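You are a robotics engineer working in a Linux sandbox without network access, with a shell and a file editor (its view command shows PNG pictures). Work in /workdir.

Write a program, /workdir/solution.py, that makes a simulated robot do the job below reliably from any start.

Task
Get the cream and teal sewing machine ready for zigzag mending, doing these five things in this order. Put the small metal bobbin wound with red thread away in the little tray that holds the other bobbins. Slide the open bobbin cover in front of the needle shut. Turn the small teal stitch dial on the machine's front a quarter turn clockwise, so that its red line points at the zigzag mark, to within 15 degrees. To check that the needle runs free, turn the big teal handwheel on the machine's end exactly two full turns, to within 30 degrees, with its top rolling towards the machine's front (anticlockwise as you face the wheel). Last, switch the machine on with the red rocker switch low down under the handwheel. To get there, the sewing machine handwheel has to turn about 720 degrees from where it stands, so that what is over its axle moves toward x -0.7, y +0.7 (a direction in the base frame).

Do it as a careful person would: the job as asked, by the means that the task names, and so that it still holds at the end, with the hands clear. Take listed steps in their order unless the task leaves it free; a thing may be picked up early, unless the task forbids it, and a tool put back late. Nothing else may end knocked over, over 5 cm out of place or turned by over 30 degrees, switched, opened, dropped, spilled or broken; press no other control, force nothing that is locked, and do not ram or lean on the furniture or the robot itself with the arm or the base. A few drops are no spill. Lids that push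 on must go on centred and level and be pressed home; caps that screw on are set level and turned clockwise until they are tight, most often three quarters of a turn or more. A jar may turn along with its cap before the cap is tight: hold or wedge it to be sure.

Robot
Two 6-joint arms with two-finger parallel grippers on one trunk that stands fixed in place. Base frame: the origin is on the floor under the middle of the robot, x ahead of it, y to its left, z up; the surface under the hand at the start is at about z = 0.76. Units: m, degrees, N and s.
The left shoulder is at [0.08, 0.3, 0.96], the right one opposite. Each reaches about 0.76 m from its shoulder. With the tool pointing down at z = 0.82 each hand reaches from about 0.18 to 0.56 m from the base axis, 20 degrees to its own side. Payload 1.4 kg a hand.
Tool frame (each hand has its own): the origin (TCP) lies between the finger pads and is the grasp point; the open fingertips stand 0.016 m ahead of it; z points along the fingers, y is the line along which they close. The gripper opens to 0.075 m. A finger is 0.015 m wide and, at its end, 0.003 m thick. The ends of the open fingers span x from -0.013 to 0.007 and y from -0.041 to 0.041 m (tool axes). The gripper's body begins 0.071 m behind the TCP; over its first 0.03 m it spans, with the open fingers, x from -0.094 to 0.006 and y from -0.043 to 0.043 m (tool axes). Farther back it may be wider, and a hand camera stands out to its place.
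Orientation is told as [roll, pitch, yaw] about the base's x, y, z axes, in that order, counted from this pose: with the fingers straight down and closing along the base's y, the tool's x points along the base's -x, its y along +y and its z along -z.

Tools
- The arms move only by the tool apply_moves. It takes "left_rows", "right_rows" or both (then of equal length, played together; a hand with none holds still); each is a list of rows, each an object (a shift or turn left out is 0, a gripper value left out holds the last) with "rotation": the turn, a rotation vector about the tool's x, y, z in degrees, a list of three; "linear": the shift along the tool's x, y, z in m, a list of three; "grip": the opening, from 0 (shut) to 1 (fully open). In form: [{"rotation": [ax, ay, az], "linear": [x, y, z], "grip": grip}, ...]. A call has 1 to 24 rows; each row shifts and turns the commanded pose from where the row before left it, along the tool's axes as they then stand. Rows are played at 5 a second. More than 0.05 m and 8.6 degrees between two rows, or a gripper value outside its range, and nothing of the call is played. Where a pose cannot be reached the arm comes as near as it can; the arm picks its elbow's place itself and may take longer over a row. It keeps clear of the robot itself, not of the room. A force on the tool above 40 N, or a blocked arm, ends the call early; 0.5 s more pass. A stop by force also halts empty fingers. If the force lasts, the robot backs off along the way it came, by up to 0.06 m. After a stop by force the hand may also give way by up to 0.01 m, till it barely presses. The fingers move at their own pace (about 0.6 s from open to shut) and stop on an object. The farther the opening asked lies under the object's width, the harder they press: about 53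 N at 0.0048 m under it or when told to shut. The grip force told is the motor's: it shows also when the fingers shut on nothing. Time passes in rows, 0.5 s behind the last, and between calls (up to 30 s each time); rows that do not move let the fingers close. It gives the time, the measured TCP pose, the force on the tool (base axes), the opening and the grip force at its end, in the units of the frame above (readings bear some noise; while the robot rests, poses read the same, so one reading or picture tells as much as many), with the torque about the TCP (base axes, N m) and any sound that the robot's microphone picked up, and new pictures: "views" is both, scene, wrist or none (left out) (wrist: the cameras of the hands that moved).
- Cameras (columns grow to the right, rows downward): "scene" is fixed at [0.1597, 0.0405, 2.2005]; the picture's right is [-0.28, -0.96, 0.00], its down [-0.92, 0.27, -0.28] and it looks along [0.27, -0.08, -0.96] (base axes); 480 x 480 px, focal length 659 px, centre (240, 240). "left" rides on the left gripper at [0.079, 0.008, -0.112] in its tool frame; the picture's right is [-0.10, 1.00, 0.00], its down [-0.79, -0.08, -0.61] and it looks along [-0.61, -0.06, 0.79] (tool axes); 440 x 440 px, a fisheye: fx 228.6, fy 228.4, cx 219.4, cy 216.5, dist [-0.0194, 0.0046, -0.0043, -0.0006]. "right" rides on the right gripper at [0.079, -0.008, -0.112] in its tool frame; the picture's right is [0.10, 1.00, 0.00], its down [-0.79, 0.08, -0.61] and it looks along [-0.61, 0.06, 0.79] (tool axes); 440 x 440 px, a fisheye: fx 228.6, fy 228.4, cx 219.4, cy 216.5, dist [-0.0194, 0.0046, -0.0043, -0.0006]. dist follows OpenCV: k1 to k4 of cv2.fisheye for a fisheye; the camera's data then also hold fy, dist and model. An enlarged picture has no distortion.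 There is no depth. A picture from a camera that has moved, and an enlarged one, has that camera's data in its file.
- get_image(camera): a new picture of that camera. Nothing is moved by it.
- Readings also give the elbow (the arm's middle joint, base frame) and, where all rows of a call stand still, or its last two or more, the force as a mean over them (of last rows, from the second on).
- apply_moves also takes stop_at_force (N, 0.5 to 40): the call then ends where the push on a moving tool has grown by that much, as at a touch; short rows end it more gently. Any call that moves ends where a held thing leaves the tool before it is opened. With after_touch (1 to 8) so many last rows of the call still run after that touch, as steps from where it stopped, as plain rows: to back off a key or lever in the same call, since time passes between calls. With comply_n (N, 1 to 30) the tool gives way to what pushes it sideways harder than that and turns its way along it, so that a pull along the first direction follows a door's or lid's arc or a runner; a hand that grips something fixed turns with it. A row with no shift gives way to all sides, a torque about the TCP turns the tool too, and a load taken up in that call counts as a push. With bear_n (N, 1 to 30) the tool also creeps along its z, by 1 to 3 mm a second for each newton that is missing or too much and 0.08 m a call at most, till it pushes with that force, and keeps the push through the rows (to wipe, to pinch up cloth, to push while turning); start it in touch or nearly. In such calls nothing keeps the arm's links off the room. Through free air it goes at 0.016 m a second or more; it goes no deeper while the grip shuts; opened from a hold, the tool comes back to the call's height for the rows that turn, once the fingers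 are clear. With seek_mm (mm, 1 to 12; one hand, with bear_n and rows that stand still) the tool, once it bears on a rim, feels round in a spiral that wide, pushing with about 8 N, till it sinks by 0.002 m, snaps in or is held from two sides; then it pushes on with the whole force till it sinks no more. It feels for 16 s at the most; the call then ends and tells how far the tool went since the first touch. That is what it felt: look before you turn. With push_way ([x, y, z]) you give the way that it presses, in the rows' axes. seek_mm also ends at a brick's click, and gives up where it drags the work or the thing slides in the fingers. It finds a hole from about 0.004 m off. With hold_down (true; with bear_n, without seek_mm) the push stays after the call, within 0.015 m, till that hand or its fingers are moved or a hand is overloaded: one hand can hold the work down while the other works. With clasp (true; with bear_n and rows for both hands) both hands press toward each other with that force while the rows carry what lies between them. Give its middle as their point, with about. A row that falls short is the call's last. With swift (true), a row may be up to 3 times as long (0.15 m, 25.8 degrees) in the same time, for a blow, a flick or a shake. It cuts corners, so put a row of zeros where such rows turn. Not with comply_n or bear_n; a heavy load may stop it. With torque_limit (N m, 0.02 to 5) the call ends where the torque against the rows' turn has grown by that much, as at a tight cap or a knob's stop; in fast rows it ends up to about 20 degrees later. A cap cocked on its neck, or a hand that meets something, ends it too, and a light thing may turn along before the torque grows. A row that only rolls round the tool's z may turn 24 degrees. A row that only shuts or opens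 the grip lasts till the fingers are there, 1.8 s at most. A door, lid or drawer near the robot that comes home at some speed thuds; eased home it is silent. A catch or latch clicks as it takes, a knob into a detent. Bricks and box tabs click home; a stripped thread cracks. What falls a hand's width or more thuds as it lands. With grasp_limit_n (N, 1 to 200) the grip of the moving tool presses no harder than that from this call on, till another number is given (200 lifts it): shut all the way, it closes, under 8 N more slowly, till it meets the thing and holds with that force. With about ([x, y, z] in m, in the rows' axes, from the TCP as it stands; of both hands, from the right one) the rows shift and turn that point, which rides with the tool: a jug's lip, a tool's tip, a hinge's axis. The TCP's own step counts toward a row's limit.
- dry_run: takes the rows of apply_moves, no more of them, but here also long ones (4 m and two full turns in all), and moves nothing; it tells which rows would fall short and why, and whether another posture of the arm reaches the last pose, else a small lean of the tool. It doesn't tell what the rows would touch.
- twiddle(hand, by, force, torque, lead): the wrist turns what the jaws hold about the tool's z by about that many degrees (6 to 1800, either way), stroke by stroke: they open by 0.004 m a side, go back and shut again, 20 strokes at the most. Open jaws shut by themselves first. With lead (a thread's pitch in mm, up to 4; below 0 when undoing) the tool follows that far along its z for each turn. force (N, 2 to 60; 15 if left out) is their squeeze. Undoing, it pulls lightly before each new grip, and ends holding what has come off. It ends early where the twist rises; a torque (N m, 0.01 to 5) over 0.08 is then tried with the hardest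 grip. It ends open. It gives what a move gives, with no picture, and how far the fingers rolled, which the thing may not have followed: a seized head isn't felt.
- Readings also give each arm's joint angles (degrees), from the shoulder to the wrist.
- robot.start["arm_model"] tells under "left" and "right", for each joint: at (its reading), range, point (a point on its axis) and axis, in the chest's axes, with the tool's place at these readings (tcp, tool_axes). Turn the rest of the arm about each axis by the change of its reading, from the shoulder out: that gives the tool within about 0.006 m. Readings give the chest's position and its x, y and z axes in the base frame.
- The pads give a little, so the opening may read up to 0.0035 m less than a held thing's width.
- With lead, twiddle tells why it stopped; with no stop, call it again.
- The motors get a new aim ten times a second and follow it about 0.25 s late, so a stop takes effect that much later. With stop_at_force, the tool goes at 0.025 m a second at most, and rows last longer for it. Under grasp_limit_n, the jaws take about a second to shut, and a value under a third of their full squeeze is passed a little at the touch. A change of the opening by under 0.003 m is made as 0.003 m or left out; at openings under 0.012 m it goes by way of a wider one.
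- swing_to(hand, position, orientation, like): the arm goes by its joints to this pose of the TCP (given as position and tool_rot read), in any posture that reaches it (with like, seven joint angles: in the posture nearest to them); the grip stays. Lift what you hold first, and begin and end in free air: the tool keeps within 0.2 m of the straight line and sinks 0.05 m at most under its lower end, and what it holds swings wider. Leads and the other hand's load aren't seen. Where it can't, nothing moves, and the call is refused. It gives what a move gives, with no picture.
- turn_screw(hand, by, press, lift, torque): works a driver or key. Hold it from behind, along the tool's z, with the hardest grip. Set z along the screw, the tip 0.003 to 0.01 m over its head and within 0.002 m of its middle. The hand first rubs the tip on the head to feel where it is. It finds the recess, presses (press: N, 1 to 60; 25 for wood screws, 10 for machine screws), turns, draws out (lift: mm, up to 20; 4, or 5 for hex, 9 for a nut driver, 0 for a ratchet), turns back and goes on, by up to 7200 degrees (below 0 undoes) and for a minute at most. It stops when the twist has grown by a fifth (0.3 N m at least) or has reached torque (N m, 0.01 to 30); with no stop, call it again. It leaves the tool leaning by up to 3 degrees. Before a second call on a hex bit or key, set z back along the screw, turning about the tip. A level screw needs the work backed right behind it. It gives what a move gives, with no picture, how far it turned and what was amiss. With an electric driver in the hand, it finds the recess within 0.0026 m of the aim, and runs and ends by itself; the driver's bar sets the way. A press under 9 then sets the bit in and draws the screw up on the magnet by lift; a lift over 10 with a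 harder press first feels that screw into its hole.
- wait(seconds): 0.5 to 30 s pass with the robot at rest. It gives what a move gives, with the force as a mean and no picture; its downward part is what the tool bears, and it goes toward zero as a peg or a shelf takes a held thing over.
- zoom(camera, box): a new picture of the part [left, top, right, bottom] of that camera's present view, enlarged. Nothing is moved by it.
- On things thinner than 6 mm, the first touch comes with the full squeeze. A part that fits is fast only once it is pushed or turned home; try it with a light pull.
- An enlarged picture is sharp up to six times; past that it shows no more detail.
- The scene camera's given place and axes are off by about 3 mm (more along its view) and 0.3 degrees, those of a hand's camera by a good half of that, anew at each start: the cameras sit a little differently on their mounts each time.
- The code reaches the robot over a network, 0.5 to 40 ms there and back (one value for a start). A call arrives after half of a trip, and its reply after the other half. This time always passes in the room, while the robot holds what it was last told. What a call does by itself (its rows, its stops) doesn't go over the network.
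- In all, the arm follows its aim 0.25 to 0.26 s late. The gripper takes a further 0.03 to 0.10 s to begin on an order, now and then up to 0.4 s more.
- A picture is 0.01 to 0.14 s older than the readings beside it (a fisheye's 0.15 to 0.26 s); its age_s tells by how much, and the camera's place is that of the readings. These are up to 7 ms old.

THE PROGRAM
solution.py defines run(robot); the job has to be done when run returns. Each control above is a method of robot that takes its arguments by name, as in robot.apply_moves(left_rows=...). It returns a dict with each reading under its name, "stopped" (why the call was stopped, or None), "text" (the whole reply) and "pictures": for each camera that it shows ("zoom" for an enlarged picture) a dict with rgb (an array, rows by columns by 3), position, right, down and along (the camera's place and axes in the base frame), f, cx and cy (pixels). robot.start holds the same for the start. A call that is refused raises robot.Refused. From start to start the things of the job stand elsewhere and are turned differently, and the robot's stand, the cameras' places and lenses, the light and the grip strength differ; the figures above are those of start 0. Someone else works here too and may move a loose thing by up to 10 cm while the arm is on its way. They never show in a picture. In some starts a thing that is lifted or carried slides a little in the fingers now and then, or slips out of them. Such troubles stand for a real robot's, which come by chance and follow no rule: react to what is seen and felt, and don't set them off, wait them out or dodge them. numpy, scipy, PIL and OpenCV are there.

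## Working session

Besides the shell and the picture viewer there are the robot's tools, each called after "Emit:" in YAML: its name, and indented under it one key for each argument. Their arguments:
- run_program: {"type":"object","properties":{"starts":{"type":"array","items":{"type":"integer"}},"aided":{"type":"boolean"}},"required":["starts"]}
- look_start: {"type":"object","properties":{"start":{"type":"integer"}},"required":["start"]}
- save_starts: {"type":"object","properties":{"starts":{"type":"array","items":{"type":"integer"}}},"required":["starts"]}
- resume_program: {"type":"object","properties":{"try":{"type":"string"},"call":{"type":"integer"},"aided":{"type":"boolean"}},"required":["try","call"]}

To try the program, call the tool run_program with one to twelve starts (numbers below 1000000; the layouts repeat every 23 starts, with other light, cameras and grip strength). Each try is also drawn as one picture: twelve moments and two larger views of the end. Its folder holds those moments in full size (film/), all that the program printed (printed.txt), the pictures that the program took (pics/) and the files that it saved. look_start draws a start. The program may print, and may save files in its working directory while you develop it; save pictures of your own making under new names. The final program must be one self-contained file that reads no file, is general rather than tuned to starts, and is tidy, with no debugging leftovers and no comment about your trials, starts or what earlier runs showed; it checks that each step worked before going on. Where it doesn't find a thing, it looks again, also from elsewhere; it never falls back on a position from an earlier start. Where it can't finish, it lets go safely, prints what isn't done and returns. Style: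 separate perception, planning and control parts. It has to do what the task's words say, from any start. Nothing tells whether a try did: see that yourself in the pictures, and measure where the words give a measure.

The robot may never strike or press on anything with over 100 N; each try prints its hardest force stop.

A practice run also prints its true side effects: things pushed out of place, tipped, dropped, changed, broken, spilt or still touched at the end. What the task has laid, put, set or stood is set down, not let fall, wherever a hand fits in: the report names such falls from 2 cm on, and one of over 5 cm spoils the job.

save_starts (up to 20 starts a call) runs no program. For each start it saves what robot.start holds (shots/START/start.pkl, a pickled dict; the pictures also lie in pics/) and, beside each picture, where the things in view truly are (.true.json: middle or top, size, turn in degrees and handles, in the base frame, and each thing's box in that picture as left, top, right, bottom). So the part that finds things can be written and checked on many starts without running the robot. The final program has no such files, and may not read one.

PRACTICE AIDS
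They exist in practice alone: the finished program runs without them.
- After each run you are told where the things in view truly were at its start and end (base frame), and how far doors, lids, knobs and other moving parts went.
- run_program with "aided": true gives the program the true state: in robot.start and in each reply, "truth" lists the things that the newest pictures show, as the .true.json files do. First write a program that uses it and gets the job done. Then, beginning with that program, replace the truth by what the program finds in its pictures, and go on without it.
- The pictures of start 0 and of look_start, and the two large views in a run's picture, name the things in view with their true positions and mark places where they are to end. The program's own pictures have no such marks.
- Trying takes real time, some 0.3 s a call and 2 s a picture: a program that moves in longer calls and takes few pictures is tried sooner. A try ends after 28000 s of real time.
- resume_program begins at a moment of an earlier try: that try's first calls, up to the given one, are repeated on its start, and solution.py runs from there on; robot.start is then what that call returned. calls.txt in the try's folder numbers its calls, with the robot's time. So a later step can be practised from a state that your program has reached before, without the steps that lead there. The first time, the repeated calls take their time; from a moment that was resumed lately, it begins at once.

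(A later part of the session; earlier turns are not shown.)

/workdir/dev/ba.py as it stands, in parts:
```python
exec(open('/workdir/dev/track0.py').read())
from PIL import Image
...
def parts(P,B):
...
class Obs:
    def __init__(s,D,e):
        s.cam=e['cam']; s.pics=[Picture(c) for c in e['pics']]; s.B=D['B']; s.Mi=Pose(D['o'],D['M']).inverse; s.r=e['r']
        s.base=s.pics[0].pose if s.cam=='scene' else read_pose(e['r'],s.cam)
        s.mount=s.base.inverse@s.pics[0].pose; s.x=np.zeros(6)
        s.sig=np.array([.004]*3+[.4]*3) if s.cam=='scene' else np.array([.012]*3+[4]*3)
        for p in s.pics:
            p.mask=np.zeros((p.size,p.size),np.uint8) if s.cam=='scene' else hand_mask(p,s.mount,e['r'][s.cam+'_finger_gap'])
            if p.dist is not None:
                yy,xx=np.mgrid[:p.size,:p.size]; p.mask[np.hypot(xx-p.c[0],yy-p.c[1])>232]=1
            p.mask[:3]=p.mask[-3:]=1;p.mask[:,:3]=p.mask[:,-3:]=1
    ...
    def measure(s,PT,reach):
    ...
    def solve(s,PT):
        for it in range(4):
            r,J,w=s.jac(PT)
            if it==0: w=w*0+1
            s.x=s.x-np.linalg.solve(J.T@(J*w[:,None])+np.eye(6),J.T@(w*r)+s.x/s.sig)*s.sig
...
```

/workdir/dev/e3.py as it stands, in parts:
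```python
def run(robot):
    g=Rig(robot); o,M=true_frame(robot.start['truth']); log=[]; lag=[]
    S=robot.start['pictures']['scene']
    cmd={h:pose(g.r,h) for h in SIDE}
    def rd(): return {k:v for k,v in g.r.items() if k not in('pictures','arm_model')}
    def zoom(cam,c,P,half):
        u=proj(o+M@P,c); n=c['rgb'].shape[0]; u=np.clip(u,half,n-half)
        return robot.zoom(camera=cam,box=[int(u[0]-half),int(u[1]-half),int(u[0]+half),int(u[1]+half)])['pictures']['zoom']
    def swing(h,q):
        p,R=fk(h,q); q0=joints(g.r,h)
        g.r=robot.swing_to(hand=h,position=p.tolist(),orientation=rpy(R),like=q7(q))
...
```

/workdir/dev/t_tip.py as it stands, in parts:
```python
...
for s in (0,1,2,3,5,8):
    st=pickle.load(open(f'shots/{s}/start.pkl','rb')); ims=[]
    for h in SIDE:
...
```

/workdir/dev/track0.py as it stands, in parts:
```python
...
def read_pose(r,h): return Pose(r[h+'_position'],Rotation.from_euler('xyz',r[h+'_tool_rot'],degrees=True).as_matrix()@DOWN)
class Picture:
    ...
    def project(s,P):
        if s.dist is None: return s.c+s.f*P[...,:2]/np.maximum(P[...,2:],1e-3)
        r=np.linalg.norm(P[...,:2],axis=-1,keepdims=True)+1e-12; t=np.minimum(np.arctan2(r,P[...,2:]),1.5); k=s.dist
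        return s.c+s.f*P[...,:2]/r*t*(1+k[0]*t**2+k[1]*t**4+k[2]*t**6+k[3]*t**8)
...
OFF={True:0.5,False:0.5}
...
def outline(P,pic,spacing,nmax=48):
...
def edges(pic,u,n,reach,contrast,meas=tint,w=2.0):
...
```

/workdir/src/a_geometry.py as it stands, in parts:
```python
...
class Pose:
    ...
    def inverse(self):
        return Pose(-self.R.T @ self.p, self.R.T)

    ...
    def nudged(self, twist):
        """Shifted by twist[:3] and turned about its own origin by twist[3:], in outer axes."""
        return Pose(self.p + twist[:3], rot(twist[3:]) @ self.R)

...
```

View /workdir/view/a.png

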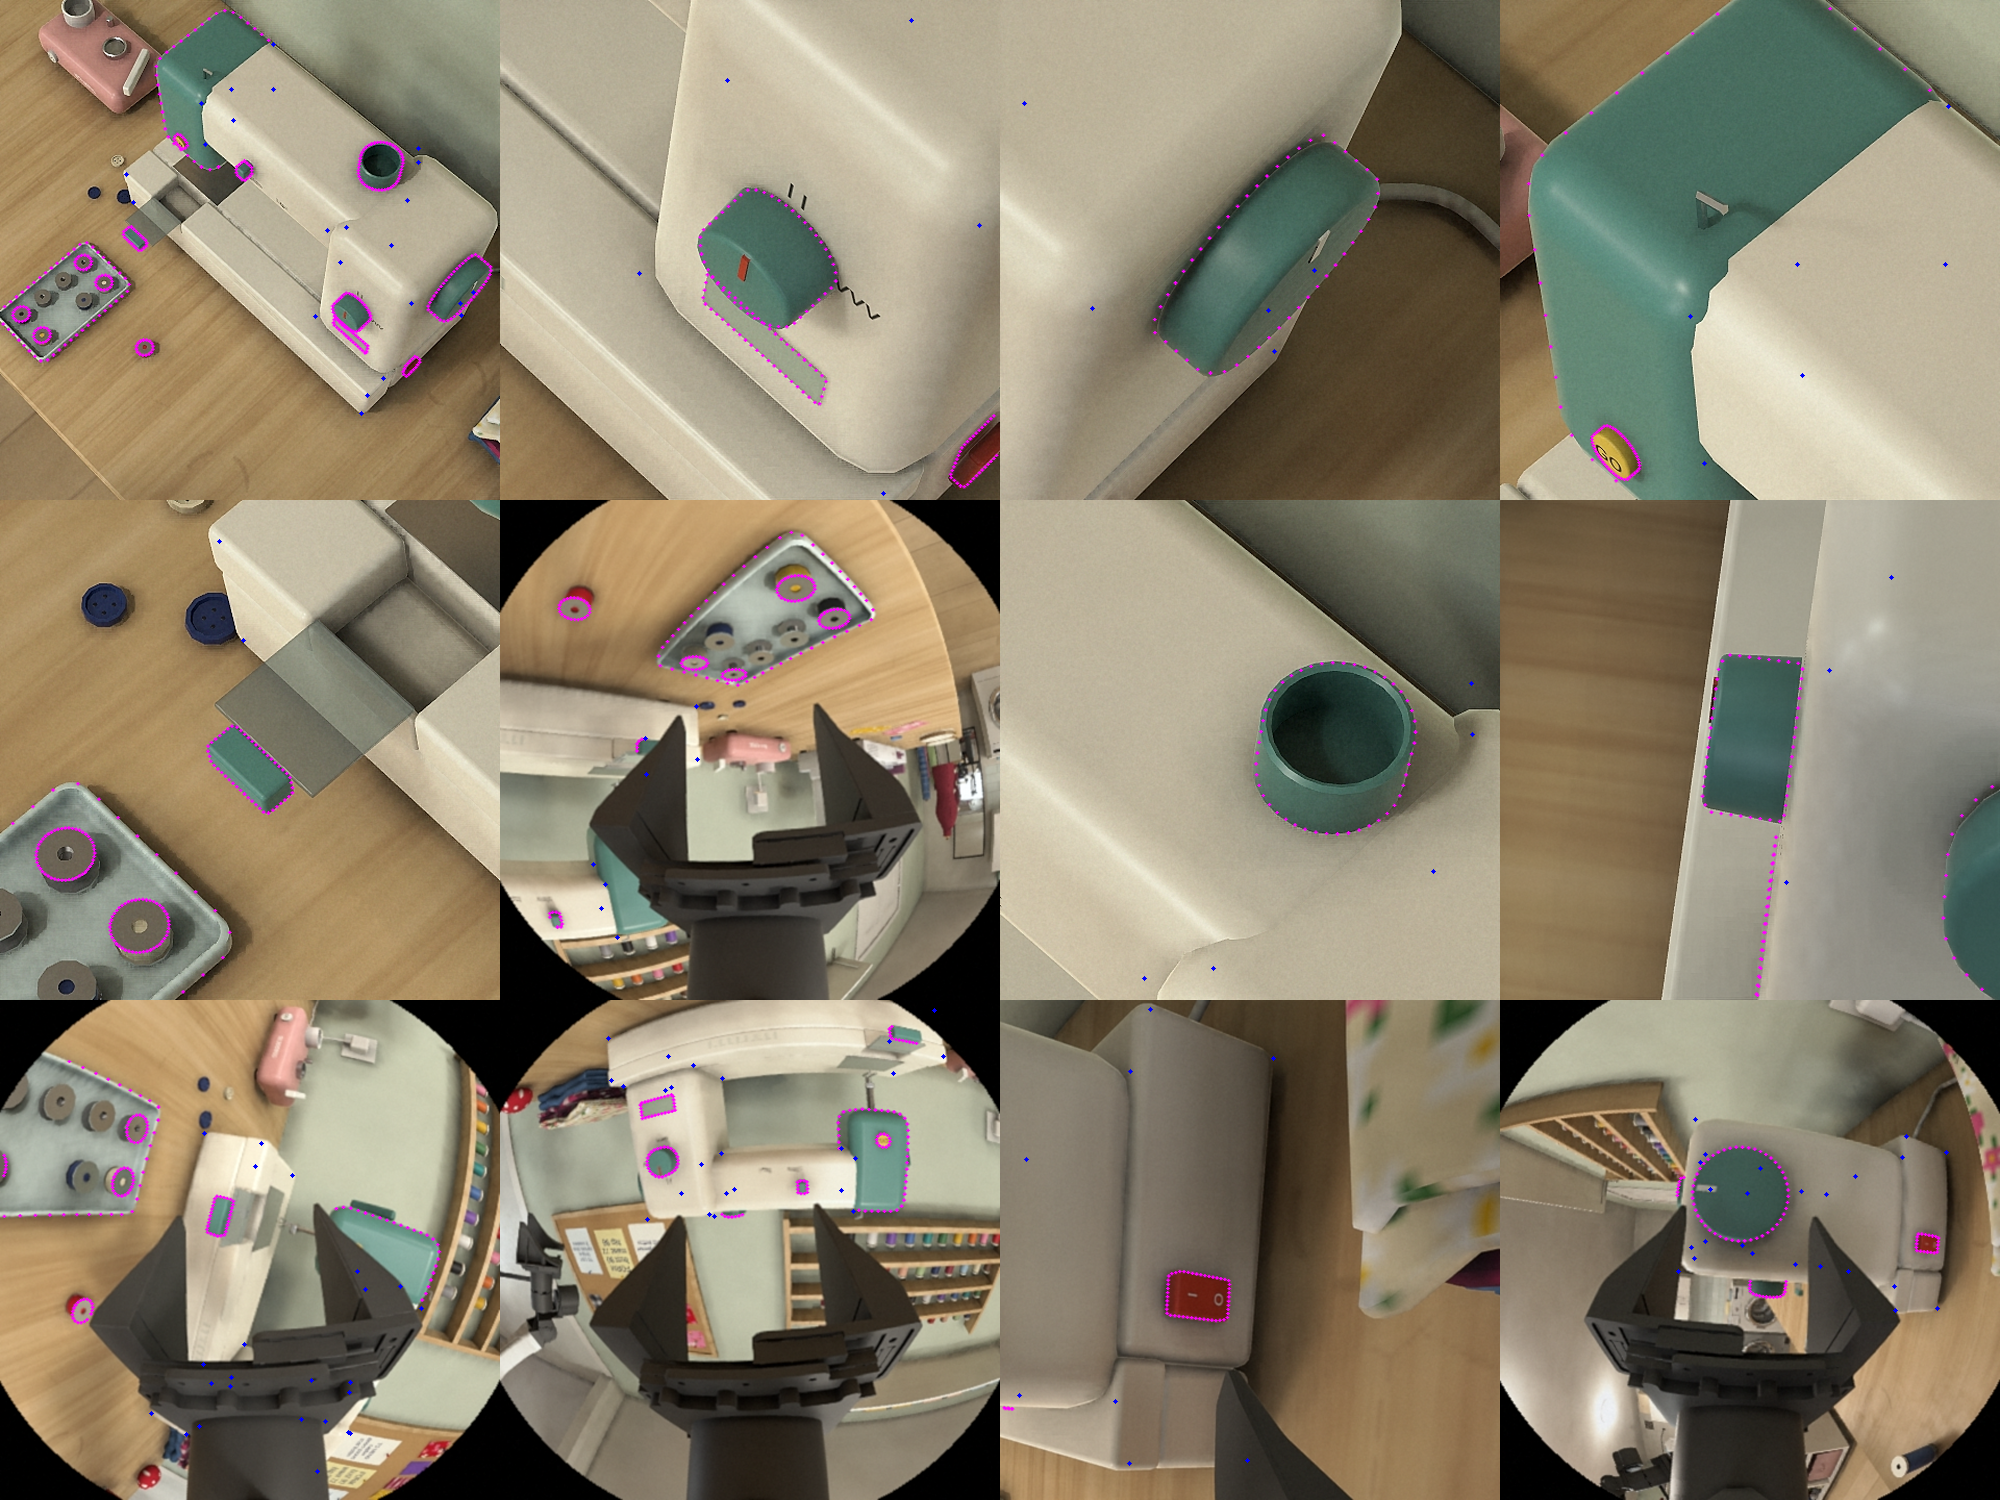

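```bash
cd /workdir; cat > dev/t_bias.py <<'E'
import sys
src=open('/workdir/dev/ba.py').read().split("if __name__")[0]; exec(src)
obs=[]
for d in sorted(glob.glob('runs/006_*')):
    D=pickle.load(open(d+'/log.pkl','rb')); obs+=[Obs(D,e) for e in D['log']]
E=pickle.load(open('dev/errs.pkl','rb'))
for off in ((0.5,0.5),(0.5,0.0),(0,0),(0.5,1.0)):
  OFF[True],OFF[False]=off; acc={}; tot=[]
  for o,e in zip(obs,E):
    if o.cam=='scene': continue
    o.x=e[1].copy(); PT=parts(P,o.B); o.measure(PT,2); o.solve(PT); o.measure(PT,2); o.solve(PT); Ti=o.T(o.x).inverse
    tot+=list(np.abs(o.res(PT,o.x)))
    for pic,name,i,j,f,u,n,w in o.m:
        r=((pic.project(Ti(PT[name][0][i]*(1-f)+PT[name][0][j]*f))-u)*n).sum(1)
        acc.setdefault((name,'fish' if pic.dist is not None else 'zoom'),[]).extend(r)
  print(off,np.median(tot),np.mean(np.minimum(tot,2)))
  if off==(0.5,0.5):
    for k in sorted(acc): print(k,len(acc[k]),np.median(acc[k]).round(2),np.median(np.abs(acc[k])).round(2),end=' | ')
    print()
E
python3 dev/t_bias.py
cat > dev/ba_finger.py <<'E'
exec(open('/workdir/dev/track0.py').read())
import glob
from PIL import Image
F0=dict(xa=.005,xb=-.007,ti=0.,to=.003,xa2=.006,xb2=-.035,ti2=0.,to2=.008,ch=.001); F=dict(F0)
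def finger(F,s,gap):
    pts=[(F['xa']-F['ch'],F['ti'],.016),(F['xa']-F['ch'],F['to'],.016),(F['xa'],F['ti'],.016-F['ch']),(F['xa'],F['to'],.016-F['ch']),(F['xb'],F['ti'],.016),(F['xb'],F['to'],.016)]
    pts+=[(x,y,-.014) for x in(F['xa2'],F['xb2']) for y in(F['ti2'],F['to2'])]
    return np.array([(x,s*(gap/2+y),z) for x,y,z in pts])
def dark(c): return -np.log(c.max(-1)+8)
obs=[]
for s in range(23):
    st=pickle.load(open(f'shots/{s}/start.pkl','rb'))
    for h in('left','right'):
        p=Picture(st['pictures'][h]); obs.append(dict(p=p,m=read_pose(st,h).inverse@p.pose,x=np.zeros(6),gap=st[h+'_finger_gap'],h=h))
sig=np.array([.0012]*3+[.2]*3)
def meas(o,reach):
    o['M']=[]
    for s in(-1,1):
        P=finger(F,s,o['gap']); T=o['m'].nudged(o['x'])
        (i,j,f),Q,u,n=outline(T.inverse(P),o['p'],1.5,200); Pt=T(Q); v=(Pt[:,2]>-.004)&(Pt[:,0]>-.02)
        off,sc=edges(o['p'],u,n,reach,.5,dark); v&=sc>.6
        o['M'].append((s,i[v],j[v],f[v],(u+n*off[:,None])[v],n[v]))
def res(o,F,x):
    T=o['m'].nudged(x).inverse
    return np.concatenate([((o['p'].project(T(P[i]*(1-f)+P[j]*f))-u)*n).sum(1)/.4 for s,i,j,f,u,n in o['M'] for P in [finger(F,s,o['gap'])]])
def jac(o):
    r=res(o,F,o['x']); return r,np.array([(res(o,F,o['x']+np.eye(6)[k]*sig*1e-3)-r)/1e-3 for k in range(6)]).T,1/(1+(r/2)**2)
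keys=list(F)
for it in range(10):
    H=np.eye(len(keys))/.002**2; g=np.array([(F[k]-F0[k])/.002**2 for k in keys])
    for o in obs:
        meas(o,7 if it<2 else 3)
        for k in range(3):
            r,J,w=jac(o); o['x']=o['x']-np.linalg.solve(J.T@(J*w[:,None])+np.eye(6),J.T@(w*r)+o['x']/sig)*sig
        r,J,w=jac(o); JP=np.array([(res(o,{**F,k:F[k]+1e-5},o['x'])-r)/1e-5 for k in keys]).T
        A=np.linalg.inv(J.T@(J*w[:,None])+np.eye(6)); Bm=JP.T@(J*w[:,None])
        H+=JP.T@(JP*w[:,None])-Bm@A@Bm.T; g+=JP.T@(w*r)-Bm@A@(J.T@(w*r)+o['x']/sig)
    d=-np.linalg.solve(H,g)
    for k,v in zip(keys,d): F[k]+=v
print({k:round(float(v),4) for k,v in F.items()})
for h in('left','right'):
    x=np.array([o['x'] for o in obs if o['h']==h]); print(h,x.mean(0),x.std(0)); print(' given',np.std([o['m'].p for o in obs if o['h']==h],0),'fitted',np.std([o['m'].nudged(o['x']).p for o in obs if o['h']==h],0))
print([(len(r),float(np.median(np.abs(r)).round(2))) for o in obs for r in [res(o,F,o['x'])]])
ims=[]
for o in obs[:8]:
    im=cv2.resize(o['p'].rgb[165:235,140:300],None,fx=5,fy=5,interpolation=cv2.INTER_CUBIC).clip(0,255).astype(np.uint8)
    for s,i,j,f,u,n in o['M']:
        P=finger(F,s,o['gap'])
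        for q in (o['p'].project(o['m'].nudged(o['x']).inverse(P[i]*(1-f)+P[j]*f))-[140,165])*5: cv2.circle(im,(int(q[0]),int(q[1])),1,(255,0,255),-1)
    ims.append(im)
Image.fromarray(np.vstack([np.hstack(ims[i:i+2]) for i in range(0,6,2)])).save('view/a.png')
E
python3 dev/ba_finger.py
```

```text
(0.5, 0.5) 0.4085199835921796 0.5848722962031581
('bob', 'fish') 249 -0.07 0.23 | ('bob', 'zoom') 276 -0.2 0.4 | ('dial', 'fish') 279 0.06 0.16 | ('dial', 'zoom') 181 -0.15 0.43 | ('go', 'fish') 115 0.01 0.18 | ('go', 'zoom') 80 0.04 0.17 | ('head', 'fish') 259 0.03 0.19 | ('head', 'zoom') 68 -0.02 0.11 | ('lcd', 'fish') 369 0.08 0.09 | ('lcd', 'zoom') 215 -0.08 0.09 | ('ring', 'fish') 15 -0.2 0.2 | ('ring', 'zoom') 73 -0.03 0.29 | ('slider', 'fish') 72 -0.06 0.25 | ('slider', 'zoom') 58 -0.07 0.3 | ('switch', 'fish') 154 0.0 0.23 | ('switch', 'zoom') 48 0.1 0.43 | ('tab', 'fish') 410 0.06 0.17 | ('tab', 'zoom') 286 -0.09 0.17 | ('tb0', 'fish') 180 0.01 0.3 | ('tb0', 'zoom') 83 0.3 0.4 | ('tb1', 'fish') 151 0.04 0.34 | ('tb1', 'zoom') 136 0.17 0.46 | ('tb2', 'fish') 114 0.13 0.22 | ('tb2', 'zoom') 173 0.06 0.24 | ('tb3', 'fish') 88 -0.0 0.37 | ('tb3', 'zoom') 126 -0.04 0.24 | ('tray', 'fish') 475 -0.07 0.31 | ('tray', 'zoom') 107 -0.17 0.24 | ('wheel', 'fish') 275 -0.0 0.13 | ('wheel', 'zoom') 192 0.12 0.26 | 
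(0.5, 0.0) 0.6731411898297792 0.8150356914236897
(0, 0) 0.5530253052879714 0.7050029344605693
(0.5, 1.0) 0.5320196830986663 0.7024957342879925
{'xa': 0.0067, 'xb': -0.0058, 'ti': 0.0004, 'to': 0.0025, 'xa2': 0.0044, 'xb2': -0.031, 'ti2': 0.0002, 'to2': 0.0094, 'ch': 0.0026}
left [-0.0001 -0.      0.0005 -0.0369  0.0159  0.03  ] [0.0016 0.0013 0.0014 0.1101 0.0825 0.1053]
 given [0.0008 0.0006 0.0001] fitted [0.0012 0.0012 0.0014]
right [-0.      0.0002 -0.0005  0.0068 -0.0148 -0.0012] [0.0015 0.0008 0.0014 0.0961 0.0656 0.0849]
 given [0.0007 0.0007 0.0001] fitted [0.0015 0.0008 0.0014]
[(90, 0.19), (73, 0.3), (95, 0.17), (90, 0.22), (92, 0.22), (93, 0.34), (96, 0.16), (78, 0.29), (88, 0.15), (73, 0.21), (90, 0.25), (86, 0.27), (95, 0.28), (80, 0.22), (94, 0.15), (85, 0.23), (97, 0.14), (94, 0.23), (97, 0.18), (67, 0.21), (93, 0.21), (87, 0.28), (97, 0.15), (79, 0.3), (95, 0.3), (63, 0.26), (97, 0.21), (89, 0.2), (94, 0.18), (84, 0.23), (95, 0.19), (82, 0.28), (94, 0.14), (91, 0.32), (95, 0.22), (75, 0.25), (95, 0.18), (72, 0.3), (93, 0.19), (78, 0.31), (98, 0.14), (92, 0.31), (93, 0.2), (88, 0.26), (95, 0.21), (93, 0.25)]
```

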